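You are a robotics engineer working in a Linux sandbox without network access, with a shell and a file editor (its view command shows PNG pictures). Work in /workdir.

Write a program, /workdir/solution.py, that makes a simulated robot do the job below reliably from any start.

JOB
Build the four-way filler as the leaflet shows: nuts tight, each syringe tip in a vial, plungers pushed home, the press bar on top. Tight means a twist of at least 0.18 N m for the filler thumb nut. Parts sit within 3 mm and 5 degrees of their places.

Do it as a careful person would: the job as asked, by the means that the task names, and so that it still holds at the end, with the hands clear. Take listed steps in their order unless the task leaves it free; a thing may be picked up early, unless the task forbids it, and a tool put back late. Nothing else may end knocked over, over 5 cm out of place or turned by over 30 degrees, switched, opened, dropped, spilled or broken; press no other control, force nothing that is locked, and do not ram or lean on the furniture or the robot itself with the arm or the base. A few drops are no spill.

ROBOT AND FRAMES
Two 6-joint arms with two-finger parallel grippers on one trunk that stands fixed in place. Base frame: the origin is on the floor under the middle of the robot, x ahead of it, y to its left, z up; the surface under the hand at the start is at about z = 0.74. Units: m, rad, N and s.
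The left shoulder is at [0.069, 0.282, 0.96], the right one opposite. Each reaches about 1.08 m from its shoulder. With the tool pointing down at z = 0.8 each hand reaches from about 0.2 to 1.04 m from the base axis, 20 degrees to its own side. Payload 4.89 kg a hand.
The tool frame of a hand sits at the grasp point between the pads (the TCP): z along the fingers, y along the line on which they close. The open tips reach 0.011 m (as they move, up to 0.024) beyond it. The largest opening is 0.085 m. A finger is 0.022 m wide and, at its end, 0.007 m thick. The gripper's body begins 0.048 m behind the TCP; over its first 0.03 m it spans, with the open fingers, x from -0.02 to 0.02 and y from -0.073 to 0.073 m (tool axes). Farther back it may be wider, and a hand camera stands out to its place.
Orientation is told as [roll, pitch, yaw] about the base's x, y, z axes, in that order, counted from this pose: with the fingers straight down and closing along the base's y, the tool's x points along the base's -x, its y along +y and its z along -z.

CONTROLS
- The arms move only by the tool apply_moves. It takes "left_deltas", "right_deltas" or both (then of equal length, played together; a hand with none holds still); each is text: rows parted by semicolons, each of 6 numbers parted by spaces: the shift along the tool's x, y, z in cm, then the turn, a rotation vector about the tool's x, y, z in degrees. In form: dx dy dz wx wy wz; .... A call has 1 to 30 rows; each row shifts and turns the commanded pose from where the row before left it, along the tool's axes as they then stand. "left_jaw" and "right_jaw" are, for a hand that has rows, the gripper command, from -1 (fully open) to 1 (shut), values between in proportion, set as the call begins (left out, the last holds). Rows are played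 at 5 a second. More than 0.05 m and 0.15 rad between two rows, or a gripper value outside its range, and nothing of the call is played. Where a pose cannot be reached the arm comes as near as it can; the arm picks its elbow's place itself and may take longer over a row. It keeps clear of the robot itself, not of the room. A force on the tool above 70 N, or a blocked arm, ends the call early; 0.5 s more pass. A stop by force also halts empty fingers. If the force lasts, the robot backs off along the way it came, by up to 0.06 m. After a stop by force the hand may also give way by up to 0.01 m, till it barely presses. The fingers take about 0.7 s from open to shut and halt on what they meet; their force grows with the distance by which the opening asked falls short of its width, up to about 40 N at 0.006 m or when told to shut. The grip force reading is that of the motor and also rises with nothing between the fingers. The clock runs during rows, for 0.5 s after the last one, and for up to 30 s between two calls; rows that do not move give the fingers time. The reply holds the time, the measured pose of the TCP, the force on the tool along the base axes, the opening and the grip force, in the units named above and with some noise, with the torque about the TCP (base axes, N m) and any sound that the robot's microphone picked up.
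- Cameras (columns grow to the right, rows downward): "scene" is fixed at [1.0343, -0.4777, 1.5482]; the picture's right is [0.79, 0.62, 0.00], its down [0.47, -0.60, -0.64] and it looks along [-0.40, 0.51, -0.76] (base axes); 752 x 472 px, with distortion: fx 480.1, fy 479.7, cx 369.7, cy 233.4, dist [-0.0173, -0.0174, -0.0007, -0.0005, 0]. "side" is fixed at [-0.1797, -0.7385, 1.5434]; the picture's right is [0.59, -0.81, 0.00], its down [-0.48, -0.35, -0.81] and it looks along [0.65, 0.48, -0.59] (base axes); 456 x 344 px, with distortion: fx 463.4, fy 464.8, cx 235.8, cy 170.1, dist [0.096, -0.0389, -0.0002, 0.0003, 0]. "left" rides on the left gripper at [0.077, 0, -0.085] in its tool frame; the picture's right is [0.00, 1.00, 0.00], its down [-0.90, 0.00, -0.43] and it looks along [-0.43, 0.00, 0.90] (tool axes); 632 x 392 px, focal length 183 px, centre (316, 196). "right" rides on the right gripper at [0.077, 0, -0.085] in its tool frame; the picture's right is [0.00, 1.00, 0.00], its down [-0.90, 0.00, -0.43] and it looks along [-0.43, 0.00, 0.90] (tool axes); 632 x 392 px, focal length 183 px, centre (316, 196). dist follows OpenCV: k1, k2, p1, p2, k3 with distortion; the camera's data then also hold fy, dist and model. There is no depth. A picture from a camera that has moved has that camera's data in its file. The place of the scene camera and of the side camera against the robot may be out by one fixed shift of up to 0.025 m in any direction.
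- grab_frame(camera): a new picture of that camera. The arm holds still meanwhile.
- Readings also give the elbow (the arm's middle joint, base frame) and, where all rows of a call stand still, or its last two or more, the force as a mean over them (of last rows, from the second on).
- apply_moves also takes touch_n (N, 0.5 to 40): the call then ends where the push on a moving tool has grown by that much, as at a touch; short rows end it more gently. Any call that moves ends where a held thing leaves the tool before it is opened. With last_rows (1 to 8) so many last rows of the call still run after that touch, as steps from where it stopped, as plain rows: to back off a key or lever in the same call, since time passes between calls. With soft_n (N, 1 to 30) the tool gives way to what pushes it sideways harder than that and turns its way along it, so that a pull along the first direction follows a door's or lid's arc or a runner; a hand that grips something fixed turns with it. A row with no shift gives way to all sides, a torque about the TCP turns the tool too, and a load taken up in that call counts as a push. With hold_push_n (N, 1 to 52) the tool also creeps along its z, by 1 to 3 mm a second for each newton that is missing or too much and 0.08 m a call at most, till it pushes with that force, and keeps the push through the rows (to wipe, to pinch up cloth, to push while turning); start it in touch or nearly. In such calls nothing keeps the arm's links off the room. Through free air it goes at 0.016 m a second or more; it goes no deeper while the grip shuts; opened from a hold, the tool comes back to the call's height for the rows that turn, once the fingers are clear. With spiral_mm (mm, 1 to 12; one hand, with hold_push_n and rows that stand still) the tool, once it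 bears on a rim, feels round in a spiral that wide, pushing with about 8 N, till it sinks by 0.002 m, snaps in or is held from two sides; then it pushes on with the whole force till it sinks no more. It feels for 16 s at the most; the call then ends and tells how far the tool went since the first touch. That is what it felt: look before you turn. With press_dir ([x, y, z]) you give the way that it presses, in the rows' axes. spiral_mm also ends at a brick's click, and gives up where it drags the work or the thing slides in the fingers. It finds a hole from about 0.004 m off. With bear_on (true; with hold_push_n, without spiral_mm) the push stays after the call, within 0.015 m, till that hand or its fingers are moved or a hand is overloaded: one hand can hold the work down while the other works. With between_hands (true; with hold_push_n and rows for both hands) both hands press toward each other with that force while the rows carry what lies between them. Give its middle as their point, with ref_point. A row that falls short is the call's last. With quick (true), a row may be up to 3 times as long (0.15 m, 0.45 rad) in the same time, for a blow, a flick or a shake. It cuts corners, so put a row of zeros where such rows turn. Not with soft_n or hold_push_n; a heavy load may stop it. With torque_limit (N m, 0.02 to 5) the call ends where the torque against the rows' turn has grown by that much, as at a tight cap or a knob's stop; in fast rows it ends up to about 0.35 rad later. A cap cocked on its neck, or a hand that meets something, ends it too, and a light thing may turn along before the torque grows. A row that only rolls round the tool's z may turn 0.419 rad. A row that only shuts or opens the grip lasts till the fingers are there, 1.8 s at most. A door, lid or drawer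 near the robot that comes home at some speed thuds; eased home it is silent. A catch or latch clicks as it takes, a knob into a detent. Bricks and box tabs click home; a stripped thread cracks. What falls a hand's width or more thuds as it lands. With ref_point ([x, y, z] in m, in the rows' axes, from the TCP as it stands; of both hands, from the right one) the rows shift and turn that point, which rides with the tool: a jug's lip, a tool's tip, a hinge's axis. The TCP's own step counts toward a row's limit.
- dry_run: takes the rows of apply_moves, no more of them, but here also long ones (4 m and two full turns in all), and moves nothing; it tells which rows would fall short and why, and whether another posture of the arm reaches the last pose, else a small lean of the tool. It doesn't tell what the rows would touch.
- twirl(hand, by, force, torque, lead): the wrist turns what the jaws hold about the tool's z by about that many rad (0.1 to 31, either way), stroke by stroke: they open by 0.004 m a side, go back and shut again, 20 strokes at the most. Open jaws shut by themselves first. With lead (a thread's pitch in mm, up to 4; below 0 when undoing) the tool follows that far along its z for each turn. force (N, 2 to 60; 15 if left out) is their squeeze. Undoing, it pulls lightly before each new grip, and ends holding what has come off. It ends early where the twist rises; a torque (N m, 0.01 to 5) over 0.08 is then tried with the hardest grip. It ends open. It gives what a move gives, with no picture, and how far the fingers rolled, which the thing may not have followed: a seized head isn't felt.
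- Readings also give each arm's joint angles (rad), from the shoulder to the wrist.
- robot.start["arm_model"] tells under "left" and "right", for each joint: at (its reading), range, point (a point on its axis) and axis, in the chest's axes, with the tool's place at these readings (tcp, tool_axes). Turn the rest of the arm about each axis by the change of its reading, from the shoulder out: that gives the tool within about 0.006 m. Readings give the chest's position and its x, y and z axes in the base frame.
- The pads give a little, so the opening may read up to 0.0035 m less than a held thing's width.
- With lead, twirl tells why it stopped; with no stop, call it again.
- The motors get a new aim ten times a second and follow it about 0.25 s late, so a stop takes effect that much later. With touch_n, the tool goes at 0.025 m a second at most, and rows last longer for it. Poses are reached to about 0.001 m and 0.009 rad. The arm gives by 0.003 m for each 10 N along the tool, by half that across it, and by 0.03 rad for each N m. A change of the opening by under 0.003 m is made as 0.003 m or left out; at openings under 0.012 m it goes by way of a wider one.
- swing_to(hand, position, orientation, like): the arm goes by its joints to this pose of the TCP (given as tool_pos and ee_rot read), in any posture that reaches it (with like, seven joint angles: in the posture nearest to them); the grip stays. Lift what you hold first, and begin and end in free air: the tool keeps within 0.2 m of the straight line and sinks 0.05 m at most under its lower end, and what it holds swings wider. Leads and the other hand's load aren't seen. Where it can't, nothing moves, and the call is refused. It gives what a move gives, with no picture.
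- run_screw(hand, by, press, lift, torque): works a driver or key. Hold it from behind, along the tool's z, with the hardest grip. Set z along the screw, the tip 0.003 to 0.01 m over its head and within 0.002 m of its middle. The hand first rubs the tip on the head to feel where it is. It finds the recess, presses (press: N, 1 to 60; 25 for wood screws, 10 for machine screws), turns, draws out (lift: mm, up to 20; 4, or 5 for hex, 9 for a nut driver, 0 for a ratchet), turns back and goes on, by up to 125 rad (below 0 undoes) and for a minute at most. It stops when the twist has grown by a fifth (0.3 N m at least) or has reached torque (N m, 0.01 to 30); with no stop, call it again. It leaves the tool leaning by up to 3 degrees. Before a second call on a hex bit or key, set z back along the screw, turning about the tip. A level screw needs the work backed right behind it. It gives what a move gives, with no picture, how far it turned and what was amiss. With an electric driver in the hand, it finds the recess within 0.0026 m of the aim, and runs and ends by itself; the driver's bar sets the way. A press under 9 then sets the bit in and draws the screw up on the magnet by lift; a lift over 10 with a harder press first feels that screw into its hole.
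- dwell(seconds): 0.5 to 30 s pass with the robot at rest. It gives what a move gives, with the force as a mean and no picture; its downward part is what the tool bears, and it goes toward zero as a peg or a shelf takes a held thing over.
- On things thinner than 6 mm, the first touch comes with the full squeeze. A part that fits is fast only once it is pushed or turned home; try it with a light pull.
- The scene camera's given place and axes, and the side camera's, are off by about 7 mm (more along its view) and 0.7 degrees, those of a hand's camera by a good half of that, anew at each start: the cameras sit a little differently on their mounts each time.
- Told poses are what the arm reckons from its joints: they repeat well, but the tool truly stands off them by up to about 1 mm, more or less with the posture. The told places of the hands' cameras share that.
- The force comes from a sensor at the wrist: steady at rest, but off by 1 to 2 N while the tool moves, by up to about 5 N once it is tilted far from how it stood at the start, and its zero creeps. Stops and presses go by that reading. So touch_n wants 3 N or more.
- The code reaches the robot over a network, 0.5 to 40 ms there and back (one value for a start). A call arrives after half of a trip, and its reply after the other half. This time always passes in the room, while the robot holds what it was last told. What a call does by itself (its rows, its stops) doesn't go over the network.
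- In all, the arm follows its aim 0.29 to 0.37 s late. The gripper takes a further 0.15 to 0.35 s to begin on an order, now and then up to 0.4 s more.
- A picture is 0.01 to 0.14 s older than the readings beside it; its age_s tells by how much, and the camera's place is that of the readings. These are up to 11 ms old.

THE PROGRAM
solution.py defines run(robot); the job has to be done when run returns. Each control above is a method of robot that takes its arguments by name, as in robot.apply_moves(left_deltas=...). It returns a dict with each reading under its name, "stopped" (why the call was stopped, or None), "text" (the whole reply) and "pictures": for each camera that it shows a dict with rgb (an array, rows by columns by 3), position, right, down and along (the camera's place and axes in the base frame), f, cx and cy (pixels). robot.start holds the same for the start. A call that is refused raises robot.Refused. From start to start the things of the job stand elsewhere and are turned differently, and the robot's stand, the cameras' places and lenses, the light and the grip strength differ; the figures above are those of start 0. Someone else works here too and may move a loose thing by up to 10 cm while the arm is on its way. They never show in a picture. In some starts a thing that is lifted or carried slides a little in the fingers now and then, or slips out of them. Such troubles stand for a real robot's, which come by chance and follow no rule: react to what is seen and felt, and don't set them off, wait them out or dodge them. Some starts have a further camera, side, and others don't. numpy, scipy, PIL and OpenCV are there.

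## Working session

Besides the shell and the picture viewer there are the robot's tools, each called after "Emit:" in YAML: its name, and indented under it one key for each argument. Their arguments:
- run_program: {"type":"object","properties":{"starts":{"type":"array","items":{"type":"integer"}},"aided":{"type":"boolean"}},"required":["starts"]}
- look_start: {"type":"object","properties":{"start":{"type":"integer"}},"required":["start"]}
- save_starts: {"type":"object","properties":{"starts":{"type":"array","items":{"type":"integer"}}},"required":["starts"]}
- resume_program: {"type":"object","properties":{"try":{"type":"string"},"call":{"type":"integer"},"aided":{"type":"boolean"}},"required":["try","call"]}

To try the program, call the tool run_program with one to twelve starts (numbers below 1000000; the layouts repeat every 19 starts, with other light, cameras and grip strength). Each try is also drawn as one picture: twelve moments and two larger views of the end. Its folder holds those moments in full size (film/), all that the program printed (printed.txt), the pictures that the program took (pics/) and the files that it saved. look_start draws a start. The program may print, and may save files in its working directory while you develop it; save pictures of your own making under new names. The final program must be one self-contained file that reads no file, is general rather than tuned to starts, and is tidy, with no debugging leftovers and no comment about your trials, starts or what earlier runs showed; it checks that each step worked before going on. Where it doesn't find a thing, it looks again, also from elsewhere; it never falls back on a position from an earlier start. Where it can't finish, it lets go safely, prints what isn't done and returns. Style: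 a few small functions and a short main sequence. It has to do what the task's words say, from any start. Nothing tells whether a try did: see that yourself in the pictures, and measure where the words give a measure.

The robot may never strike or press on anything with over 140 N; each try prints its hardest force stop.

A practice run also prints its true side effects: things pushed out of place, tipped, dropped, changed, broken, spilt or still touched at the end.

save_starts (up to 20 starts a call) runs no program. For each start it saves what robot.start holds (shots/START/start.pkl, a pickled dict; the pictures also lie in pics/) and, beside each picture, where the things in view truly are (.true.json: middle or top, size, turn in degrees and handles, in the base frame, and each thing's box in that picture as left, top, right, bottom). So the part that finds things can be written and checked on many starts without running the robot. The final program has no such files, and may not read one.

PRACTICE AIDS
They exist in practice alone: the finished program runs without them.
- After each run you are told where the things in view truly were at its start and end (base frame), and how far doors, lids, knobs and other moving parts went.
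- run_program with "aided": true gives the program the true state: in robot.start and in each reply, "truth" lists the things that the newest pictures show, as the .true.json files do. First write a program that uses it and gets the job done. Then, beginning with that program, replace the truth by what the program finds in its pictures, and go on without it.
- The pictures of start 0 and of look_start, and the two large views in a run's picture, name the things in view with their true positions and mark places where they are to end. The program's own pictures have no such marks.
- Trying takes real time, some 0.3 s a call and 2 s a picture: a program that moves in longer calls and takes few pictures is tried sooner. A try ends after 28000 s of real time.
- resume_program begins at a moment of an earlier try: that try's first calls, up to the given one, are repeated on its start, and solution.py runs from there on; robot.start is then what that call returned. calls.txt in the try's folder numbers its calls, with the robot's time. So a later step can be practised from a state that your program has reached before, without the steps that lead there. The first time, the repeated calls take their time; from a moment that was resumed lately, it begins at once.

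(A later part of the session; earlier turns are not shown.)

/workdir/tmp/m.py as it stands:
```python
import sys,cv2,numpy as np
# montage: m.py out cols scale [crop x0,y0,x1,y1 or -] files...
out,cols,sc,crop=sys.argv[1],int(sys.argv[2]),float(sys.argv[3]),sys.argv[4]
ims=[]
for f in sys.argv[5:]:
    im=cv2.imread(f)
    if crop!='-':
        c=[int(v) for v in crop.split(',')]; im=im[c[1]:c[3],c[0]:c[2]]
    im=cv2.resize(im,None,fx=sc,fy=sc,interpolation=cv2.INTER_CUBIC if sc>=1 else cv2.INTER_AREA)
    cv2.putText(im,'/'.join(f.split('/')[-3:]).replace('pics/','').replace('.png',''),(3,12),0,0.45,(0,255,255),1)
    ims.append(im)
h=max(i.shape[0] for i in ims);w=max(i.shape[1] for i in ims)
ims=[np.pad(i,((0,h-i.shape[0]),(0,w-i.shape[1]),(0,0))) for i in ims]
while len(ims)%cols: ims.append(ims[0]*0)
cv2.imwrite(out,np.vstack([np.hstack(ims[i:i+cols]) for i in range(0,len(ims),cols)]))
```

Emit:
run_program:
  starts: [0,1,2,3,4,5,6,7,8,9]
  aided: true

```text
start 0: the program ran to its end; ended at 45 s after 39 calls; force stops 0; side effects: none; picture: runs/022_start0/film.png
truly, at the start (base frame, m): filler base middle [0.732, -0.034, 0.751], turned -92.0 degrees; filler upright middle [0.821, -0.266, 0.824], turned -102.0 degrees; filler upright middle [0.808, -0.328, 0.824], turned -102.0 degrees; syringe plate middle [0.603, -0.317, 0.76], turned -117.0 degrees; glass vial middle [0.65, 0.05, 0.773], turned 19.0 degrees; syringe barrel middle [0.764, 0.396, 0.789], turned -93.0 degrees; glass vial middle [0.58, 0.094, 0.773], turned -97.0 degrees; syringe barrel middle [0.762, 0.348, 0.789], turned -93.0 degrees; glass vial middle [0.912, 0.291, 0.773], turned -24.0 degrees; syringe barrel middle [0.759, 0.3, 0.789], turned -93.0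 degrees; glass vial middle [0.954, 0.222, 0.773], turned 180.0 degrees; syringe barrel middle [0.756, 0.252, 0.789], turned -93.0 degrees; press bar middle [0.502, -0.324, 0.764], turned 42.0 degrees; filler thumb nut middle [0.503, 0.037, 0.748], turned 176.0 degrees; filler thumb nut middle [0.609, -0.016, 0.748], turned 121.0 degrees; filler plunger middle [0.661, 0.317, 0.791], turned -95.0 degrees
truly, at the end (base frame, m): filler base middle [0.732, -0.034, 0.751], turned -92.0 degrees; filler upright middle [0.821, -0.266, 0.824], turned -102.0 degrees; filler upright middle [0.808, -0.328, 0.824], turned -102.0 degrees; syringe plate middle [0.603, -0.317, 0.76], turned -117.0 degrees; glass vial middle [0.65, 0.05, 0.773], turned 19.0 degrees; syringe barrel middle [0.764, 0.396, 0.789], turned -93.0 degrees; glass vial middle [0.58, 0.094, 0.773], turned -97.0 degrees; syringe barrel middle [0.762, 0.348, 0.789], turned -93.0 degrees; glass vial middle [0.912, 0.291, 0.773], turned -24.0 degrees; syringe barrel middle [0.759, 0.3, 0.789], turned -93.0 degrees; glass vial middle [0.954, 0.222, 0.773], turned 180.0 degrees; syringe barrel middle [0.756, 0.252, 0.789], turned -93.0 degrees; press bar middle [0.502, -0.324, 0.764], turned 42.0 degrees; filler thumb nut middle [0.503, 0.037, 0.748], turned 176.0 degrees; filler thumb nut middle [0.609, -0.016, 0.748], turned 121.0 degrees; filler plunger middle [0.661, 0.317, 0.791], turned -95.0 degrees

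start 1: the program ran to its end; ended at 45 s after 39 calls; force stops 0; side effects: none; picture: runs/022_start1/film.png
truly, at the start (base frame, m): filler base middle [0.859, -0.097, 0.751], turned 92.0 degrees; filler upright middle [0.88, -0.338, 0.824], turned -90.0 degrees; filler upright middle [0.88, -0.402, 0.824], turned -90.0 degrees; syringe plate middle [0.768, -0.41, 0.76], turned -90.0 degrees; glass vial middle [0.917, 0.313, 0.773], turned 113.0 degrees; syringe barrel middle [0.88, 0.262, 0.789], turned -90.0 degrees; glass vial middle [0.949, 0.127, 0.773], turned -73.0 degrees; syringe barrel middle [0.88, 0.214, 0.789], turned -90.0 degrees; glass vial middle [0.649, -0.062, 0.773], turned 86.0 degrees; syringe barrel middle [0.88, 0.166, 0.789], turned -90.0 degrees; glass vial middle [0.879, 0.065, 0.773], turned -67.0 degrees; syringe barrel middle [0.88, 0.118, 0.789], turned -90.0 degrees; press bar middle [0.641, -0.453, 0.749], turned 84.0 degrees; filler thumb nut middle [0.716, 0.018, 0.748], turned -23.0 degrees; filler thumb nut middle [0.657, 0.018, 0.748], turned 52.0 degrees; filler plunger middle [0.78, 0.262, 0.791], turned -90.0 degrees
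truly, at the end (base frame, m): filler base middle [0.859, -0.097, 0.751], turned 92.0 degrees; filler upright middle [0.88, -0.338, 0.824], turned -90.0 degrees; filler upright middle [0.88, -0.402, 0.824], turned -90.0 degrees; syringe plate middle [0.768, -0.41, 0.76], turned -90.0 degrees; glass vial middle [0.917, 0.313, 0.773], turned 113.0 degrees; syringe barrel middle [0.88, 0.262, 0.789], turned -90.0 degrees; glass vial middle [0.949, 0.127, 0.773], turned -73.0 degrees; syringe barrel middle [0.88, 0.214, 0.789], turned -90.0 degrees; glass vial middle [0.649, -0.062, 0.773], turned 86.0 degrees; syringe barrel middle [0.88, 0.166, 0.789], turned -90.0 degrees; glass vial middle [0.879, 0.065, 0.773], turned -67.0 degrees; syringe barrel middle [0.88, 0.118, 0.789], turned -90.0 degrees; press bar middle [0.641, -0.453, 0.749], turned 84.0 degrees; filler thumb nut middle [0.716, 0.018, 0.748], turned -23.0 degrees; filler thumb nut middle [0.657, 0.018, 0.748], turned 52.0 degrees; filler plunger middle [0.78, 0.262, 0.791], turned -90.0 degrees

start 2: the program ran to its end; ended at 48 s after 39 calls; force stops 0; side effects: none; picture: runs/022_start2/film.png
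truly, at the start (base frame, m): filler base middle [0.733, -0.059, 0.751], turned 84.0 degrees; filler upright middle [0.816, -0.354, 0.824], turned -109.0 degrees; filler upright middle [0.795, -0.415, 0.824], turned -109.0 degrees; syringe plate middle [0.658, -0.422, 0.76], turned -84.0 degrees; glass vial middle [0.634, -0.056, 0.773], turned 143.0 degrees; syringe barrel middle [0.83, 0.285, 0.789], turned -92.0 degrees; glass vial middle [0.726, 0.272, 0.773], turned -52.0 degrees; syringe barrel middle [0.829, 0.237, 0.789], turned -92.0 degrees; glass vial middle [0.731, 0.313, 0.773], turned 6.0 degrees; syringe barrel middle [0.828, 0.189, 0.789], turned -92.0 degrees; glass vial middle [0.51, -0.033, 0.773], turned -28.0 degrees; syringe barrel middle [0.826, 0.141, 0.789], turned -92.0 degrees; press bar middle [0.528, -0.422, 0.755], turned 98.0 degrees; filler thumb nut middle [0.485, -0.249, 0.748], turned 43.0 degrees; filler thumb nut middle [0.716, -0.241, 0.748], turned -103.0 degrees; filler plunger middle [0.64, 0.279, 0.791], turned -88.0 degrees
truly, at the end (base frame, m): filler base middle [0.733, -0.059, 0.751], turned 84.0 degrees; filler upright middle [0.816, -0.354, 0.824], turned -109.0 degrees; filler upright middle [0.795, -0.415, 0.824], turned -109.0 degrees; syringe plate middle [0.658, -0.422, 0.76], turned -84.0 degrees; glass vial middle [0.634, -0.056, 0.773], turned 143.0 degrees; syringe barrel middle [0.83, 0.285, 0.789], turned -92.0 degrees; glass vial middle [0.726, 0.272, 0.773], turned -52.0 degrees; syringe barrel middle [0.829, 0.237, 0.789], turned -92.0 degrees; glass vial middle [0.731, 0.313, 0.773], turned 6.0 degrees; syringe barrel middle [0.828, 0.189, 0.789], turned -92.0 degrees; glass vial middle [0.51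, -0.033, 0.773], turned -28.0 degrees; syringe barrel middle [0.826, 0.141, 0.789], turned -92.0 degrees; press bar middle [0.528, -0.422, 0.755], turned 98.0 degrees; filler thumb nut middle [0.485, -0.249, 0.748], turned 43.0 degrees; filler thumb nut middle [0.716, -0.241, 0.748], turned -103.0 degrees; filler plunger middle [0.64, 0.279, 0.791], turned -88.0 degrees

start 3: the program ran to its end; ended at 50 s after 39 calls; force stops 0; side effects: none; picture: runs/022_start3/film.png
truly, at the start (base frame, m): filler base middle [0.658, -0.118, 0.751], turned 85.0 degrees; filler upright middle [0.705, -0.39, 0.824], turned -93.0 degrees; filler upright middle [0.702, -0.454, 0.824], turned -93.0 degrees; syringe plate middle [0.594, -0.422, 0.76], turned -100.0 degrees; glass vial middle [0.516, 0.319, 0.773], turned 101.0 degrees; syringe barrel middle [0.706, 0.28, 0.789], turned -84.0 degrees; glass vial middle [0.559, 0.059, 0.773], turned -147.0 degrees; syringe barrel middle [0.711, 0.232, 0.789], turned -84.0 degrees; glass vial middle [0.757, 0.072, 0.773], turned 96.0 degrees; syringe barrel middle [0.716, 0.184, 0.789], turned -84.0 degrees; glass vial middle [0.476, -0.061, 0.773], turned -55.0 degrees; syringe barrel middle [0.722, 0.137, 0.789], turned -84.0 degrees; press bar middle [0.447, -0.433, 0.749], turned -117.0 degrees; filler thumb nut middle [0.538, 0.0, 0.748], turned 73.0 degrees; filler thumb nut middle [0.482, -0.283, 0.748], turned 167.0 degrees; filler plunger middle [0.634, 0.307, 0.791], turned -95.0 degrees
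truly, at the end (base frame, m): filler base middle [0.658, -0.118, 0.751], turned 85.0 degrees; filler upright middle [0.705, -0.39, 0.824], turned -93.0 degrees; filler upright middle [0.702, -0.454, 0.824], turned -93.0 degrees; syringe plate middle [0.594, -0.422, 0.76], turned -100.0 degrees; glass vial middle [0.516, 0.319, 0.773], turned 101.0 degrees; syringe barrel middle [0.706, 0.28, 0.789], turned -84.0 degrees; glass vial middle [0.559, 0.059, 0.773], turned -147.0 degrees; syringe barrel middle [0.711, 0.232, 0.789], turned -84.0 degrees; glass vial middle [0.757, 0.072, 0.773], turned 96.0 degrees; syringe barrel middle [0.716, 0.184, 0.789], turned -84.0 degrees; glass vial middle [0.476, -0.061, 0.773], turned -55.0 degrees; syringe barrel middle [0.722, 0.137, 0.789], turned -84.0 degrees; press bar middle [0.447, -0.433, 0.749], turned -117.0 degrees; filler thumb nut middle [0.538, 0.0, 0.748], turned 73.0 degrees; filler thumb nut middle [0.482, -0.283, 0.748], turned 167.0 degrees; filler plunger middle [0.634, 0.307, 0.791], turned -95.0 degrees

start 4: the program ran to its end; ended at 46 s after 39 calls; force stops 0; side effects: none; picture: runs/022_start4/film.png
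truly, at the start (base frame, m): filler base middle [0.712, -0.019, 0.751], turned 10.0 degrees; filler upright middle [0.856, -0.328, 0.824], turned -77.0 degrees; filler upright middle [0.87, -0.391, 0.824], turned -77.0 degrees; syringe plate middle [0.693, -0.413, 0.76], turned -85.0 degrees; glass vial middle [0.546, 0.153, 0.773], turned 29.0 degrees; syringe barrel middle [0.821, 0.286, 0.789], turned -94.0 degrees; glass vial middle [0.892, 0.112, 0.773], turned -126.0 degrees; syringe barrel middle [0.817, 0.238, 0.789], turned -94.0 degrees; glass vial middle [0.727, 0.319, 0.773], turned -103.0 degrees; syringe barrel middle [0.814, 0.19, 0.789], turned -94.0 degrees; glass vial middle [0.911, 0.002, 0.773], turned 174.0 degrees; syringe barrel middle [0.81, 0.142, 0.789], turned -94.0 degrees; press bar middle [0.558, -0.448, 0.758], turned -112.0 degrees; filler thumb nut middle [0.559, -0.16, 0.748], turned -34.0 degrees; filler thumb nut middle [0.9, -0.133, 0.748], turned 54.0 degrees; filler plunger middle [0.695, 0.246, 0.791], turned -80.0 degrees
truly, at the end (base frame, m): filler base middle [0.712, -0.019, 0.751], turned 10.0 degrees; filler upright middle [0.856, -0.328, 0.824], turned -77.0 degrees; filler upright middle [0.87, -0.391, 0.824], turned -77.0 degrees; syringe plate middle [0.693, -0.413, 0.76], turned -85.0 degrees; glass vial middle [0.546, 0.153, 0.773], turned 29.0 degrees; syringe barrel middle [0.821, 0.286, 0.789], turned -94.0 degrees; glass vial middle [0.892, 0.112, 0.773], turned -126.0 degrees; syringe barrel middle [0.817, 0.238, 0.789], turned -94.0 degrees; glass vial middle [0.727, 0.319, 0.773], turned -103.0 degrees; syringe barrel middle [0.814, 0.19, 0.789], turned -94.0 degrees; glass vial middle [0.911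, 0.002, 0.773], turned 174.0 degrees; syringe barrel middle [0.81, 0.142, 0.789], turned -94.0 degrees; press bar middle [0.558, -0.448, 0.758], turned -112.0 degrees; filler thumb nut middle [0.559, -0.16, 0.748], turned -34.0 degrees; filler thumb nut middle [0.9, -0.133, 0.748], turned 54.0 degrees; filler plunger middle [0.695, 0.246, 0.791], turned -80.0 degrees

start 5: the program ran to its end; ended at 50 s after 39 calls; force stops 0; side effects: none; picture: runs/022_start5/film.png
truly, at the start (base frame, m): filler base middle [0.819, -0.082, 0.751], turned -24.0 degrees; filler upright middle [0.933, -0.322, 0.824], turned -83.0 degrees; filler upright middle [0.94, -0.386, 0.824], turned -83.0 degrees; syringe plate middle [0.802, -0.46, 0.76], turned -81.0 degrees; glass vial middle [0.673, 0.098, 0.773], turned 117.0 degrees; syringe barrel middle [0.911, 0.256, 0.789], turned -74.0 degrees; glass vial middle [0.823, 0.263, 0.773], turned 110.0 degrees; syringe barrel middle [0.925, 0.21, 0.789], turned -74.0 degrees; glass vial middle [0.664, 0.043, 0.773], turned 130.0 degrees; syringe barrel middle [0.938, 0.164, 0.789], turned -74.0 degrees; glass vial middle [1.04, 0.121, 0.773], turned -140.0 degrees; syringe barrel middle [0.951, 0.118, 0.789], turned -74.0 degrees; press bar middle [0.677, -0.551, 0.752], turned -106.0 degrees; filler thumb nut middle [0.83, -0.214, 0.748], turned 168.0 degrees; filler thumb nut middle [1.024, -0.394, 0.748], turned -164.0 degrees; filler plunger middle [0.823, 0.205, 0.791], turned -86.0 degrees
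truly, at the end (base frame, m): filler base middle [0.819, -0.082, 0.751], turned -24.0 degrees; filler upright middle [0.933, -0.322, 0.824], turned -83.0 degrees; filler upright middle [0.94, -0.386, 0.824], turned -83.0 degrees; syringe plate middle [0.802, -0.46, 0.76], turned -81.0 degrees; glass vial middle [0.673, 0.098, 0.773], turned 117.0 degrees; syringe barrel middle [0.911, 0.256, 0.789], turned -74.0 degrees; glass vial middle [0.823, 0.263, 0.773], turned 110.0 degrees; syringe barrel middle [0.925, 0.21, 0.789], turned -74.0 degrees; glass vial middle [0.664, 0.043, 0.773], turned 130.0 degrees; syringe barrel middle [0.938, 0.164, 0.789], turned -74.0 degrees; glass vial middle [1.04, 0.121, 0.773], turned -140.0 degrees; syringe barrel middle [0.951, 0.118, 0.789], turned -74.0 degrees; press bar middle [0.677, -0.551, 0.752], turned -106.0 degrees; filler thumb nut middle [0.83, -0.214, 0.748], turned 168.0 degrees; filler thumb nut middle [1.024, -0.394, 0.748], turned -164.0 degrees; filler plunger middle [0.823, 0.205, 0.791], turned -86.0 degrees
left 0.69 0.28  [0.6905 0.2818 1.0089] (np.float64(0.2017431919692405), np.float64(0.009513895987619564))
right 0.89 0.48  [ 0.8893 -0.4817  1.0092] (np.float64(0.09805185103522585), np.float64(0.24473895073027313))

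start 6: the program ran to its end; ended at 49 s after 39 calls; force stops 0; side effects: none; picture: runs/022_start6/film.png
truly, at the start (base frame, m): filler base middle [0.831, -0.002, 0.751], turned -147.0 degrees; filler upright middle [0.899, -0.289, 0.824], turned -92.0 degrees; filler upright middle [0.898, -0.353, 0.824], turned -92.0 degrees; syringe plate middle [0.775, -0.268, 0.76], turned -90.0 degrees; glass vial middle [0.652, 0.083, 0.773], turned 156.0 degrees; syringe barrel middle [0.901, 0.341, 0.789], turned -92.0 degrees; glass vial middle [0.574, 0.047, 0.773], turned -81.0 degrees; syringe barrel middle [0.899, 0.293, 0.789], turned -92.0 degrees; glass vial middle [0.846, 0.313, 0.773], turned 48.0 degrees; syringe barrel middle [0.898, 0.245, 0.789], turned -92.0 degrees; glass vial middle [0.837, 0.427, 0.773], turned 119.0 degrees; syringe barrel middle [0.897, 0.197, 0.789], turned -92.0 degrees; press bar middle [0.625, -0.291, 0.749], turned 103.0 degrees; filler thumb nut middle [0.611, -0.147, 0.748], turned -99.0 degrees; filler thumb nut middle [0.653, 0.023, 0.748], turned 20.0 degrees; filler plunger middle [0.777, 0.299, 0.791], turned -103.0 degrees
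truly, at the end (base frame, m): filler base middle [0.831, -0.002, 0.751], turned -147.0 degrees; filler upright middle [0.899, -0.289, 0.824], turned -92.0 degrees; filler upright middle [0.898, -0.353, 0.824], turned -92.0 degrees; syringe plate middle [0.775, -0.268, 0.76], turned -90.0 degrees; glass vial middle [0.652, 0.083, 0.773], turned 156.0 degrees; syringe barrel middle [0.901, 0.341, 0.789], turned -92.0 degrees; glass vial middle [0.574, 0.047, 0.773], turned -81.0 degrees; syringe barrel middle [0.899, 0.293, 0.789], turned -92.0 degrees; glass vial middle [0.846, 0.313, 0.773], turned 48.0 degrees; syringe barrel middle [0.898, 0.245, 0.789], turned -92.0 degrees; glass vial middle [0.837, 0.427, 0.773], turned 119.0 degrees; syringe barrel middle [0.897, 0.197, 0.789], turned -92.0 degrees; press bar middle [0.625, -0.291, 0.749], turned 103.0 degrees; filler thumb nut middle [0.611, -0.147, 0.748], turned -99.0 degrees; filler thumb nut middle [0.653, 0.023, 0.748], turned 20.0 degrees; filler plunger middle [0.777, 0.299, 0.791], turned -103.0 degrees

start 7: the program ran to its end; ended at 44 s after 39 calls; force stops 0; side effects: none; picture: runs/022_start7/film.png
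truly, at the start (base frame, m): filler base middle [0.764, -0.061, 0.751], turned -86.0 degrees; filler upright middle [0.805, -0.311, 0.824], turned -86.0 degrees; filler upright middle [0.809, -0.375, 0.824], turned -86.0 degrees; syringe plate middle [0.675, -0.361, 0.76], turned -70.0 degrees; glass vial middle [0.895, 0.357, 0.773], turned -166.0 degrees; syringe barrel middle [0.756, 0.337, 0.789], turned -76.0 degrees; glass vial middle [0.603, 0.016, 0.773], turned 72.0 degrees; syringe barrel middle [0.768, 0.29, 0.789], turned -76.0 degrees; glass vial middle [0.775, 0.138, 0.773], turned -50.0 degrees; syringe barrel middle [0.779, 0.244, 0.789], turned -76.0 degrees; glass vial middle [0.617, 0.083, 0.773], turned 14.0 degrees; syringe barrel middle [0.791, 0.197, 0.789], turned -76.0 degrees; press bar middle [0.588, -0.359, 0.765], turned -85.0 degrees; filler thumb nut middle [0.495, -0.178, 0.748], turned 120.0 degrees; filler thumb nut middle [0.849, -0.229, 0.748], turned 127.0 degrees; filler plunger middle [0.683, 0.347, 0.791], turned -91.0 degrees
truly, at the end (base frame, m): filler base middle [0.764, -0.061, 0.751], turned -86.0 degrees; filler upright middle [0.805, -0.311, 0.824], turned -86.0 degrees; filler upright middle [0.809, -0.375, 0.824], turned -86.0 degrees; syringe plate middle [0.675, -0.361, 0.76], turned -70.0 degrees; glass vial middle [0.895, 0.357, 0.773], turned -166.0 degrees; syringe barrel middle [0.756, 0.337, 0.789], turned -76.0 degrees; glass vial middle [0.603, 0.016, 0.773], turned 72.0 degrees; syringe barrel middle [0.768, 0.29, 0.789], turned -76.0 degrees; glass vial middle [0.775, 0.138, 0.773], turned -50.0 degrees; syringe barrel middle [0.779, 0.244, 0.789], turned -76.0 degrees; glass vial middle [0.617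, 0.083, 0.773], turned 14.0 degrees; syringe barrel middle [0.791, 0.197, 0.789], turned -76.0 degrees; press bar middle [0.588, -0.359, 0.765], turned -85.0 degrees; filler thumb nut middle [0.495, -0.178, 0.748], turned 120.0 degrees; filler thumb nut middle [0.849, -0.229, 0.748], turned 127.0 degrees; filler plunger middle [0.683, 0.347, 0.791], turned -91.0 degrees

start 8: the program ran to its end; ended at 50 s after 39 calls; force stops 0; side effects: none; picture: runs/022_start8/film.png
truly, at the start (base frame, m): filler base middle [0.912, -0.033, 0.751], turned -90.0 degrees; filler upright middle [0.873, -0.247, 0.824], turned -97.0 degrees; filler upright middle [0.865, -0.31, 0.824], turned -97.0 degrees; syringe plate middle [0.776, -0.349, 0.76], turned -88.0 degrees; glass vial middle [0.625, -0.015, 0.773], turned -3.0 degrees; syringe barrel middle [0.904, 0.348, 0.789], turned -80.0 degrees; glass vial middle [0.6, 0.051, 0.773], turned -48.0 degrees; syringe barrel middle [0.912, 0.301, 0.789], turned -80.0 degrees; glass vial middle [0.703, 0.395, 0.773], turned -58.0 degrees; syringe barrel middle [0.921, 0.254, 0.789], turned -80.0 degrees; glass vial middle [0.788, 0.385, 0.773], turned 154.0 degrees; syringe barrel middle [0.929, 0.206, 0.789], turned -80.0 degrees; press bar middle [0.648, -0.32, 0.755], turned 78.0 degrees; filler thumb nut middle [0.66, -0.004, 0.753], turned 121.0 degrees; filler thumb nut middle [0.61, -0.191, 0.748], turned -174.0 degrees; filler plunger middle [0.772, 0.287, 0.791], turned -83.0 degrees
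truly, at the end (base frame, m): filler base middle [0.912, -0.033, 0.751], turned -90.0 degrees; filler upright middle [0.873, -0.247, 0.824], turned -97.0 degrees; filler upright middle [0.865, -0.31, 0.824], turned -97.0 degrees; syringe plate middle [0.776, -0.349, 0.76], turned -88.0 degrees; glass vial middle [0.625, -0.015, 0.773], turned -3.0 degrees; syringe barrel middle [0.904, 0.348, 0.789], turned -80.0 degrees; glass vial middle [0.6, 0.051, 0.773], turned -48.0 degrees; syringe barrel middle [0.912, 0.301, 0.789], turned -80.0 degrees; glass vial middle [0.703, 0.395, 0.773], turned -58.0 degrees; syringe barrel middle [0.921, 0.254, 0.789], turned -80.0 degrees; glass vial middle [0.788, 0.385, 0.773], turned 154.0 degrees; syringe barrel middle [0.929, 0.206, 0.789], turned -80.0 degrees; press bar middle [0.648, -0.32, 0.755], turned 78.0 degrees; filler thumb nut middle [0.66, -0.004, 0.753], turned 121.0 degrees; filler thumb nut middle [0.61, -0.191, 0.748], turned -174.0 degrees; filler plunger middle [0.772, 0.287, 0.791], turned -83.0 degrees

start 9: the program ran to its end; ended at 46 s after 39 calls; force stops 0; side effects: none; picture: runs/022_start9/film.png
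truly, at the start (base frame, m): filler base middle [0.689, -0.025, 0.751], turned -67.0 degrees; filler upright middle [0.756, -0.273, 0.824], turned -117.0 degrees; filler upright middle [0.727, -0.33, 0.824], turned -117.0 degrees; syringe plate middle [0.62, -0.318, 0.76], turned -92.0 degrees; glass vial middle [0.543, 0.105, 0.773], turned 63.0 degrees; syringe barrel middle [0.752, 0.393, 0.789], turned -101.0 degrees; glass vial middle [0.565, 0.438, 0.773], turned 15.0 degrees; syringe barrel middle [0.743, 0.346, 0.789], turned -101.0 degrees; glass vial middle [0.874, 0.287, 0.773], turned -75.0 degrees; syringe barrel middle [0.734, 0.298, 0.789], turned -101.0 degrees; glass vial middle [0.534, 0.045, 0.773], turned -80.0 degrees; syringe barrel middle [0.725, 0.251, 0.789], turned -101.0 degrees; press bar middle [0.465, -0.282, 0.749], turned 101.0 degrees; filler thumb nut middle [0.54, -0.168, 0.748], turned 90.0 degrees; filler thumb nut middle [0.536, -0.34, 0.755], turned 15.0 degrees; filler plunger middle [0.647, 0.372, 0.791], turned -85.0 degrees
truly, at the end (base frame, m): filler base middle [0.689, -0.025, 0.751], turned -67.0 degrees; filler upright middle [0.756, -0.273, 0.824], turned -117.0 degrees; filler upright middle [0.727, -0.33, 0.824], turned -117.0 degrees; syringe plate middle [0.62, -0.318, 0.76], turned -92.0 degrees; glass vial middle [0.543, 0.105, 0.773], turned 63.0 degrees; syringe barrel middle [0.752, 0.393, 0.789], turned -101.0 degrees; glass vial middle [0.565, 0.438, 0.773], turned 15.0 degrees; syringe barrel middle [0.743, 0.346, 0.789], turned -101.0 degrees; glass vial middle [0.874, 0.287, 0.773], turned -75.0 degrees; syringe barrel middle [0.734, 0.298, 0.789], turned -101.0 degrees; glass vial middle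 [0.534, 0.045, 0.773], turned -80.0 degrees; syringe barrel middle [0.725, 0.251, 0.789], turned -101.0 degrees; press bar middle [0.465, -0.282, 0.749], turned 101.0 degrees; filler thumb nut middle [0.54, -0.168, 0.748], turned 90.0 degrees; filler thumb nut middle [0.536, -0.34, 0.755], turned 15.0 degrees; filler plunger middle [0.647, 0.372, 0.791], turned -85.0 degrees
```

Emit:
run_program:
  starts: [10,11,12,13,14,15,16,17,18]
  aided: true

```text
start 10: the program ran to its end; ended at 43 s after 39 calls; force stops 0; side effects: none; picture: runs/023_start10/film.png
truly, at the start (base frame, m): filler base middle [0.833, -0.071, 0.751], turned -60.0 degrees; filler upright middle [0.915, -0.264, 0.824], turned -95.0 degrees; filler upright middle [0.91, -0.327, 0.824], turned -95.0 degrees; syringe plate middle [0.792, -0.393, 0.76], turned -92.0 degrees; glass vial middle [0.689, -0.056, 0.773], turned -131.0 degrees; syringe barrel middle [0.892, 0.296, 0.789], turned -92.0 degrees; glass vial middle [1.028, 0.162, 0.773], turned -19.0 degrees; syringe barrel middle [0.89, 0.248, 0.789], turned -92.0 degrees; glass vial middle [0.74, 0.378, 0.773], turned 54.0 degrees; syringe barrel middle [0.889, 0.2, 0.789], turned -92.0 degrees; glass vial middle [0.617, 0.049, 0.773], turned 133.0 degrees; syringe barrel middle [0.887, 0.152, 0.789], turned -92.0 degrees; press bar middle [0.71, -0.439, 0.765], turned 95.0 degrees; filler thumb nut middle [0.647, -0.223, 0.748], turned 13.0 degrees; filler thumb nut middle [0.583, -0.317, 0.748], turned 48.0 degrees; filler plunger middle [0.786, 0.3, 0.791], turned -82.0 degrees
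truly, at the end (base frame, m): filler base middle [0.833, -0.071, 0.751], turned -60.0 degrees; filler upright middle [0.915, -0.264, 0.824], turned -95.0 degrees; filler upright middle [0.91, -0.327, 0.824], turned -95.0 degrees; syringe plate middle [0.792, -0.393, 0.76], turned -92.0 degrees; glass vial middle [0.689, -0.056, 0.773], turned -131.0 degrees; syringe barrel middle [0.892, 0.296, 0.789], turned -92.0 degrees; glass vial middle [1.028, 0.162, 0.773], turned -19.0 degrees; syringe barrel middle [0.89, 0.248, 0.789], turned -92.0 degrees; glass vial middle [0.74, 0.378, 0.773], turned 54.0 degrees; syringe barrel middle [0.889, 0.2, 0.789], turned -92.0 degrees; glass vial middle [0.617, 0.049, 0.773], turned 133.0 degrees; syringe barrel middle [0.887, 0.152, 0.789], turned -92.0 degrees; press bar middle [0.71, -0.439, 0.765], turned 95.0 degrees; filler thumb nut middle [0.647, -0.223, 0.748], turned 13.0 degrees; filler thumb nut middle [0.583, -0.317, 0.748], turned 48.0 degrees; filler plunger middle [0.786, 0.3, 0.791], turned -82.0 degrees

start 11: the program ran to its end; ended at 45 s after 39 calls; force stops 0; side effects: none; picture: runs/023_start11/film.png
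truly, at the start (base frame, m): filler base middle [0.749, -0.027, 0.751], turned -97.0 degrees; filler upright middle [0.873, -0.249, 0.824], turned -92.0 degrees; filler upright middle [0.87, -0.312, 0.824], turned -92.0 degrees; syringe plate middle [0.688, -0.356, 0.76], turned -107.0 degrees; glass vial middle [0.605, 0.106, 0.773], turned 130.0 degrees; syringe barrel middle [0.823, 0.327, 0.789], turned -99.0 degrees; glass vial middle [1.027, 0.242, 0.773], turned -91.0 degrees; syringe barrel middle [0.816, 0.279, 0.789], turned -99.0 degrees; glass vial middle [0.751, 0.462, 0.773], turned -107.0 degrees; syringe barrel middle [0.809, 0.232, 0.789], turned -99.0 degrees; glass vial middle [0.871, 0.031, 0.773], turned 27.0 degrees; syringe barrel middle [0.802, 0.184, 0.789], turned -99.0 degrees; press bar middle [0.578, -0.337, 0.761], turned -56.0 degrees; filler thumb nut middle [0.649, -0.172, 0.748], turned -60.0 degrees; filler thumb nut middle [0.888, -0.132, 0.748], turned -35.0 degrees; filler plunger middle [0.705, 0.323, 0.791], turned -87.0 degrees
truly, at the end (base frame, m): filler base middle [0.749, -0.027, 0.751], turned -97.0 degrees; filler upright middle [0.873, -0.249, 0.824], turned -92.0 degrees; filler upright middle [0.87, -0.312, 0.824], turned -92.0 degrees; syringe plate middle [0.688, -0.356, 0.76], turned -107.0 degrees; glass vial middle [0.605, 0.106, 0.773], turned 130.0 degrees; syringe barrel middle [0.823, 0.327, 0.789], turned -99.0 degrees; glass vial middle [1.027, 0.242, 0.773], turned -91.0 degrees; syringe barrel middle [0.816, 0.279, 0.789], turned -99.0 degrees; glass vial middle [0.751, 0.462, 0.773], turned -107.0 degrees; syringe barrel middle [0.809, 0.232, 0.789], turned -99.0 degrees; glass vial middle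 [0.871, 0.031, 0.773], turned 27.0 degrees; syringe barrel middle [0.802, 0.184, 0.789], turned -99.0 degrees; press bar middle [0.578, -0.337, 0.761], turned -56.0 degrees; filler thumb nut middle [0.649, -0.172, 0.748], turned -60.0 degrees; filler thumb nut middle [0.888, -0.132, 0.748], turned -35.0 degrees; filler plunger middle [0.705, 0.323, 0.791], turned -87.0 degrees

start 12: the program ran to its end; ended at 43 s after 39 calls; force stops 0; side effects: none; picture: runs/023_start12/film.png
truly, at the start (base frame, m): filler base middle [0.897, -0.046, 0.751], turned -122.0 degrees; filler upright middle [0.91, -0.318, 0.824], turned -61.0 degrees; filler upright middle [0.941, -0.374, 0.824], turned -61.0 degrees; syringe plate middle [0.818, -0.36, 0.76], turned -90.0 degrees; glass vial middle [0.767, 0.37, 0.773], turned 154.0 degrees; syringe barrel middle [0.968, 0.328, 0.789], turned -68.0 degrees; glass vial middle [0.714, -0.004, 0.773], turned 115.0 degrees; syringe barrel middle [0.986, 0.284, 0.789], turned -68.0 degrees; glass vial middle [0.909, 0.19, 0.773], turned 45.0 degrees; syringe barrel middle [1.004, 0.239, 0.789], turned -68.0 degrees; glass vial middle [0.683, 0.074, 0.773], turned -152.0 degrees; syringe barrel middle [1.022, 0.195, 0.789], turned -68.0 degrees; press bar middle [0.691, -0.35, 0.749], turned -101.0 degrees; filler thumb nut middle [0.765, -0.273, 0.748], turned 5.0 degrees; filler thumb nut middle [0.961, -0.222, 0.748], turned 127.0 degrees; filler plunger middle [0.852, 0.295, 0.791], turned -103.0 degrees
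truly, at the end (base frame, m): filler base middle [0.897, -0.046, 0.751], turned -122.0 degrees; filler upright middle [0.91, -0.318, 0.824], turned -61.0 degrees; filler upright middle [0.941, -0.374, 0.824], turned -61.0 degrees; syringe plate middle [0.818, -0.36, 0.76], turned -90.0 degrees; glass vial middle [0.767, 0.37, 0.773], turned 154.0 degrees; syringe barrel middle [0.968, 0.328, 0.789], turned -68.0 degrees; glass vial middle [0.714, -0.004, 0.773], turned 115.0 degrees; syringe barrel middle [0.986, 0.284, 0.789], turned -68.0 degrees; glass vial middle [0.909, 0.19, 0.773], turned 45.0 degrees; syringe barrel middle [1.004, 0.239, 0.789], turned -68.0 degrees; glass vial middle [0.683, 0.074, 0.773], turned -152.0 degrees; syringe barrel middle [1.022, 0.195, 0.789], turned -68.0 degrees; press bar middle [0.691, -0.35, 0.749], turned -101.0 degrees; filler thumb nut middle [0.765, -0.273, 0.748], turned 5.0 degrees; filler thumb nut middle [0.961, -0.222, 0.748], turned 127.0 degrees; filler plunger middle [0.852, 0.295, 0.791], turned -103.0 degrees

start 13: the program ran to its end; ended at 45 s after 39 calls; force stops 0; side effects: none; picture: runs/023_start13/film.png
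truly, at the start (base frame, m): filler base middle [0.778, -0.247, 0.751], turned -180.0 degrees; filler upright middle [0.866, -0.426, 0.824], turned -99.0 degrees; filler upright middle [0.856, -0.489, 0.824], turned -99.0 degrees; syringe plate middle [0.722, -0.487, 0.76], turned -95.0 degrees; glass vial middle [0.935, 0.118, 0.773], turned 44.0 degrees; syringe barrel middle [0.797, 0.223, 0.789], turned -92.0 degrees; glass vial middle [0.619, 0.327, 0.773], turned -4.0 degrees; syringe barrel middle [0.795, 0.175, 0.789], turned -92.0 degrees; glass vial middle [0.771, -0.07, 0.773], turned -86.0 degrees; syringe barrel middle [0.793, 0.127, 0.789], turned -92.0 degrees; glass vial middle [0.665, 0.004, 0.773], turned 55.0 degrees; syringe barrel middle [0.791, 0.08, 0.789], turned -92.0 degrees; press bar middle [0.602, -0.437, 0.749], turned 63.0 degrees; filler thumb nut middle [0.852, -0.006, 0.748], turned -61.0 degrees; filler thumb nut middle [0.555, -0.134, 0.748], turned 46.0 degrees; filler plunger middle [0.694, 0.213, 0.791], turned -87.0 degrees
truly, at the end (base frame, m): filler base middle [0.778, -0.247, 0.751], turned -180.0 degrees; filler upright middle [0.866, -0.426, 0.824], turned -99.0 degrees; filler upright middle [0.856, -0.489, 0.824], turned -99.0 degrees; syringe plate middle [0.722, -0.487, 0.76], turned -95.0 degrees; glass vial middle [0.935, 0.118, 0.773], turned 44.0 degrees; syringe barrel middle [0.797, 0.223, 0.789], turned -92.0 degrees; glass vial middle [0.619, 0.327, 0.773], turned -4.0 degrees; syringe barrel middle [0.795, 0.175, 0.789], turned -92.0 degrees; glass vial middle [0.771, -0.07, 0.773], turned -86.0 degrees; syringe barrel middle [0.793, 0.127, 0.789], turned -92.0 degrees; glass vial middle [0.665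, 0.004, 0.773], turned 55.0 degrees; syringe barrel middle [0.791, 0.08, 0.789], turned -92.0 degrees; press bar middle [0.602, -0.437, 0.749], turned 63.0 degrees; filler thumb nut middle [0.852, -0.006, 0.748], turned -61.0 degrees; filler thumb nut middle [0.555, -0.134, 0.748], turned 46.0 degrees; filler plunger middle [0.694, 0.213, 0.791], turned -87.0 degrees

start 14: the program ran to its end; ended at 45 s after 39 calls; force stops 0; side effects: none; picture: runs/023_start14/film.png
truly, at the start (base frame, m): filler base middle [0.701, -0.189, 0.751], turned -93.0 degrees; filler upright middle [0.772, -0.414, 0.824], turned -74.0 degrees; filler upright middle [0.789, -0.476, 0.824], turned -74.0 degrees; syringe plate middle [0.654, -0.517, 0.76], turned -102.0 degrees; glass vial middle [0.674, 0.297, 0.773], turned 3.0 degrees; syringe barrel middle [0.799, 0.257, 0.789], turned -91.0 degrees; glass vial middle [0.787, -0.031, 0.773], turned -61.0 degrees; syringe barrel middle [0.798, 0.209, 0.789], turned -91.0 degrees; glass vial middle [0.499, 0.0, 0.773], turned 25.0 degrees; syringe barrel middle [0.797, 0.161, 0.789], turned -91.0 degrees; glass vial middle [0.505, -0.061, 0.773], turned 42.0 degrees; syringe barrel middle [0.796, 0.113, 0.789], turned -91.0 degrees; press bar middle [0.527, -0.524, 0.749], turned 82.0 degrees; filler thumb nut middle [0.559, -0.007, 0.748], turned -127.0 degrees; filler thumb nut middle [0.818, -0.225, 0.748], turned -24.0 degrees; filler plunger middle [0.664, 0.172, 0.791], turned -97.0 degrees
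truly, at the end (base frame, m): filler base middle [0.701, -0.189, 0.751], turned -93.0 degrees; filler upright middle [0.772, -0.414, 0.824], turned -74.0 degrees; filler upright middle [0.789, -0.476, 0.824], turned -74.0 degrees; syringe plate middle [0.654, -0.517, 0.76], turned -102.0 degrees; glass vial middle [0.674, 0.297, 0.773], turned 3.0 degrees; syringe barrel middle [0.799, 0.257, 0.789], turned -91.0 degrees; glass vial middle [0.787, -0.031, 0.773], turned -61.0 degrees; syringe barrel middle [0.798, 0.209, 0.789], turned -91.0 degrees; glass vial middle [0.499, 0.0, 0.773], turned 25.0 degrees; syringe barrel middle [0.797, 0.161, 0.789], turned -91.0 degrees; glass vial middle [0.505, -0.061, 0.773], turned 42.0 degrees; syringe barrel middle [0.796, 0.113, 0.789], turned -91.0 degrees; press bar middle [0.527, -0.524, 0.749], turned 82.0 degrees; filler thumb nut middle [0.559, -0.007, 0.748], turned -127.0 degrees; filler thumb nut middle [0.818, -0.225, 0.748], turned -24.0 degrees; filler plunger middle [0.664, 0.172, 0.791], turned -97.0 degrees

start 15: the program ran to its end; ended at 45 s after 39 calls; force stops 0; side effects: none; picture: runs/023_start15/film.png
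truly, at the start (base frame, m): filler base middle [0.744, -0.082, 0.751], turned 85.0 degrees; filler upright middle [0.848, -0.329, 0.824], turned -103.0 degrees; filler upright middle [0.834, -0.392, 0.824], turned -103.0 degrees; syringe plate middle [0.736, -0.384, 0.76], turned -92.0 degrees; glass vial middle [0.913, 0.332, 0.773], turned 11.0 degrees; syringe barrel middle [0.811, 0.307, 0.789], turned -92.0 degrees; glass vial middle [0.528, 0.201, 0.773], turned 123.0 degrees; syringe barrel middle [0.809, 0.259, 0.789], turned -92.0 degrees; glass vial middle [0.597, 0.059, 0.773], turned 149.0 degrees; syringe barrel middle [0.808, 0.211, 0.789], turned -92.0 degrees; glass vial middle [0.727, 0.092, 0.773], turned 155.0 degrees; syringe barrel middle [0.806, 0.163, 0.789], turned -92.0 degrees; press bar middle [0.596, -0.216, 0.749], turned 130.0 degrees; filler thumb nut middle [0.82, 0.095, 0.748], turned -156.0 degrees; filler thumb nut middle [0.847, -0.103, 0.748], turned 101.0 degrees; filler plunger middle [0.709, 0.315, 0.791], turned -77.0 degrees
truly, at the end (base frame, m): filler base middle [0.744, -0.082, 0.751], turned 85.0 degrees; filler upright middle [0.848, -0.329, 0.824], turned -103.0 degrees; filler upright middle [0.834, -0.392, 0.824], turned -103.0 degrees; syringe plate middle [0.736, -0.384, 0.76], turned -92.0 degrees; glass vial middle [0.913, 0.332, 0.773], turned 11.0 degrees; syringe barrel middle [0.811, 0.307, 0.789], turned -92.0 degrees; glass vial middle [0.528, 0.201, 0.773], turned 123.0 degrees; syringe barrel middle [0.809, 0.259, 0.789], turned -92.0 degrees; glass vial middle [0.597, 0.059, 0.773], turned 149.0 degrees; syringe barrel middle [0.808, 0.211, 0.789], turned -92.0 degrees; glass vial middle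 [0.727, 0.092, 0.773], turned 155.0 degrees; syringe barrel middle [0.806, 0.163, 0.789], turned -92.0 degrees; press bar middle [0.596, -0.216, 0.749], turned 130.0 degrees; filler thumb nut middle [0.82, 0.095, 0.748], turned -156.0 degrees; filler thumb nut middle [0.847, -0.103, 0.748], turned 101.0 degrees; filler plunger middle [0.709, 0.315, 0.791], turned -77.0 degrees

start 16: the program ran to its end; ended at 46 s after 39 calls; force stops 0; side effects: none; picture: runs/023_start16/film.png
truly, at the start (base frame, m): filler base middle [0.76, 0.019, 0.751], turned -95.0 degrees; filler upright middle [0.851, -0.204, 0.824], turned -75.0 degrees; filler upright middle [0.867, -0.265, 0.824], turned -75.0 degrees; syringe plate middle [0.722, -0.307, 0.76], turned -91.0 degrees; glass vial middle [0.588, 0.2, 0.773], turned -172.0 degrees; syringe barrel middle [0.798, 0.356, 0.789], turned -86.0 degrees; glass vial middle [0.888, 0.514, 0.773], turned 3.0 degrees; syringe barrel middle [0.801, 0.308, 0.789], turned -86.0 degrees; glass vial middle [0.585, 0.135, 0.773], turned 141.0 degrees; syringe barrel middle [0.805, 0.26, 0.789], turned -86.0 degrees; glass vial middle [0.529, -0.056, 0.773], turned -48.0 degrees; syringe barrel middle [0.809, 0.212, 0.789], turned -86.0 degrees; press bar middle [0.889, -0.057, 0.749], turned 85.0 degrees; filler thumb nut middle [0.65, 0.029, 0.748], turned -16.0 degrees; filler thumb nut middle [0.86, 0.069, 0.748], turned -93.0 degrees; filler plunger middle [0.702, 0.442, 0.791], turned -93.0 degrees
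truly, at the end (base frame, m): filler base middle [0.76, 0.019, 0.751], turned -95.0 degrees; filler upright middle [0.851, -0.204, 0.824], turned -75.0 degrees; filler upright middle [0.867, -0.265, 0.824], turned -75.0 degrees; syringe plate middle [0.722, -0.307, 0.76], turned -91.0 degrees; glass vial middle [0.588, 0.2, 0.773], turned -172.0 degrees; syringe barrel middle [0.798, 0.356, 0.789], turned -86.0 degrees; glass vial middle [0.888, 0.514, 0.773], turned 3.0 degrees; syringe barrel middle [0.801, 0.308, 0.789], turned -86.0 degrees; glass vial middle [0.585, 0.135, 0.773], turned 141.0 degrees; syringe barrel middle [0.805, 0.26, 0.789], turned -86.0 degrees; glass vial middle [0.529, -0.056, 0.773], turned -48.0 degrees; syringe barrel middle [0.809, 0.212, 0.789], turned -86.0 degrees; press bar middle [0.889, -0.057, 0.749], turned 85.0 degrees; filler thumb nut middle [0.65, 0.029, 0.748], turned -16.0 degrees; filler thumb nut middle [0.86, 0.069, 0.748], turned -93.0 degrees; filler plunger middle [0.702, 0.442, 0.791], turned -93.0 degrees

start 17: the program ran to its end; ended at 43 s after 39 calls; force stops 0; side effects: none; picture: runs/023_start17/film.png
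truly, at the start (base frame, m): filler base middle [0.723, -0.015, 0.751], turned 179.0 degrees; filler upright middle [0.765, -0.256, 0.824], turned -76.0 degrees; filler upright middle [0.781, -0.318, 0.824], turned -76.0 degrees; syringe plate middle [0.638, -0.379, 0.76], turned -96.0 degrees; glass vial middle [0.501, 0.146, 0.773], turned 24.0 degrees; syringe barrel middle [0.802, 0.32, 0.789], turned -106.0 degrees; glass vial middle [0.529, 0.395, 0.773], turned 150.0 degrees; syringe barrel middle [0.789, 0.274, 0.789], turned -106.0 degrees; glass vial middle [0.6, 0.103, 0.773], turned -162.0 degrees; syringe barrel middle [0.776, 0.228, 0.789], turned -106.0 degrees; glass vial middle [0.512, 0.346, 0.773], turned 1.0 degrees; syringe barrel middle [0.763, 0.182, 0.789], turned -106.0 degrees; press bar middle [0.491, -0.439, 0.756], turned 48.0 degrees; filler thumb nut middle [0.521, 0.015, 0.748], turned 87.0 degrees; filler thumb nut middle [0.757, -0.144, 0.748], turned -174.0 degrees; filler plunger middle [0.669, 0.241, 0.791], turned -95.0 degrees
truly, at the end (base frame, m): filler base middle [0.723, -0.015, 0.751], turned 179.0 degrees; filler upright middle [0.765, -0.256, 0.824], turned -76.0 degrees; filler upright middle [0.781, -0.318, 0.824], turned -76.0 degrees; syringe plate middle [0.638, -0.379, 0.76], turned -96.0 degrees; glass vial middle [0.501, 0.146, 0.773], turned 24.0 degrees; syringe barrel middle [0.802, 0.32, 0.789], turned -106.0 degrees; glass vial middle [0.529, 0.395, 0.773], turned 150.0 degrees; syringe barrel middle [0.789, 0.274, 0.789], turned -106.0 degrees; glass vial middle [0.6, 0.103, 0.773], turned -162.0 degrees; syringe barrel middle [0.776, 0.228, 0.789], turned -106.0 degrees; glass vial middle [0.512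, 0.346, 0.773], turned 1.0 degrees; syringe barrel middle [0.763, 0.182, 0.789], turned -106.0 degrees; press bar middle [0.491, -0.439, 0.756], turned 48.0 degrees; filler thumb nut middle [0.521, 0.015, 0.748], turned 87.0 degrees; filler thumb nut middle [0.757, -0.144, 0.748], turned -174.0 degrees; filler plunger middle [0.669, 0.241, 0.791], turned -95.0 degrees

start 18: the program ran to its end; ended at 46 s after 39 calls; force stops 0; side effects: none; picture: runs/023_start18/film.png
truly, at the start (base frame, m): filler base middle [0.702, -0.072, 0.751], turned -93.0 degrees; filler upright middle [0.82, -0.311, 0.824], turned -79.0 degrees; filler upright middle [0.833, -0.374, 0.824], turned -79.0 degrees; syringe plate middle [0.609, -0.361, 0.76], turned -70.0 degrees; glass vial middle [0.587, -0.017, 0.773], turned -140.0 degrees; syringe barrel middle [0.787, 0.354, 0.789], turned -101.0 degrees; glass vial middle [0.627, 0.372, 0.773], turned 161.0 degrees; syringe barrel middle [0.778, 0.307, 0.789], turned -101.0 degrees; glass vial middle [0.592, 0.022, 0.773], turned -165.0 degrees; syringe barrel middle [0.769, 0.26, 0.789], turned -101.0 degrees; glass vial middle [0.489, -0.191, 0.773], turned 160.0 degrees; syringe barrel middle [0.759, 0.213, 0.789], turned -101.0 degrees; press bar middle [0.544, -0.418, 0.765], turned 118.0 degrees; filler thumb nut middle [0.722, 0.116, 0.748], turned -7.0 degrees; filler thumb nut middle [0.475, 0.101, 0.748], turned 66.0 degrees; filler plunger middle [0.668, 0.314, 0.791], turned -84.0 degrees
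truly, at the end (base frame, m): filler base middle [0.702, -0.072, 0.751], turned -93.0 degrees; filler upright middle [0.82, -0.311, 0.824], turned -79.0 degrees; filler upright middle [0.833, -0.374, 0.824], turned -79.0 degrees; syringe plate middle [0.609, -0.361, 0.76], turned -70.0 degrees; glass vial middle [0.587, -0.017, 0.773], turned -140.0 degrees; syringe barrel middle [0.787, 0.354, 0.789], turned -101.0 degrees; glass vial middle [0.627, 0.372, 0.773], turned 161.0 degrees; syringe barrel middle [0.778, 0.307, 0.789], turned -101.0 degrees; glass vial middle [0.592, 0.022, 0.773], turned -165.0 degrees; syringe barrel middle [0.769, 0.26, 0.789], turned -101.0 degrees; glass vial middle [0.489, -0.191, 0.773], turned 160.0 degrees; syringe barrel middle [0.759, 0.213, 0.789], turned -101.0 degrees; press bar middle [0.544, -0.418, 0.765], turned 118.0 degrees; filler thumb nut middle [0.722, 0.116, 0.748], turned -7.0 degrees; filler thumb nut middle [0.475, 0.101, 0.748], turned 66.0 degrees; filler plunger middle [0.668, 0.314, 0.791], turned -84.0 degrees
```

```bash
cd /workdir
ls runs/023_start10/pics | head -50 | tr '\n' ' '; cat runs/023_start10/pics/003_left.json; python3 tmp/m.py tmp/a.png 3 0.8 - $(ls runs/022_start0/pics/*_left.png | tail -9)
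```

```text
000_left.json 000_left.png 000_right.json 000_right.png 000_scene.json 000_scene.png 000_side.json 000_side.png 004_left.json 004_left.png 006_left.json 006_left.png 008_left.json 008_left.png 011_left.json 011_left.png 013_left.json 013_left.png 015_left.json 015_left.png 018_left.json 018_left.png 020_left.json 020_left.png 022_left.json 022_left.png 026_right.json 026_right.png 028_right.json 028_right.png 031_right.json 031_right.png 033_right.json 033_right.png 035_right.json 035_right.png 037_right.json 037_right.png 040_right.json 040_right.png 042_right.json 042_right.png 044_right.json 044_right.png cat: runs/023_start10/pics/003_left.json: No such file or directory
```

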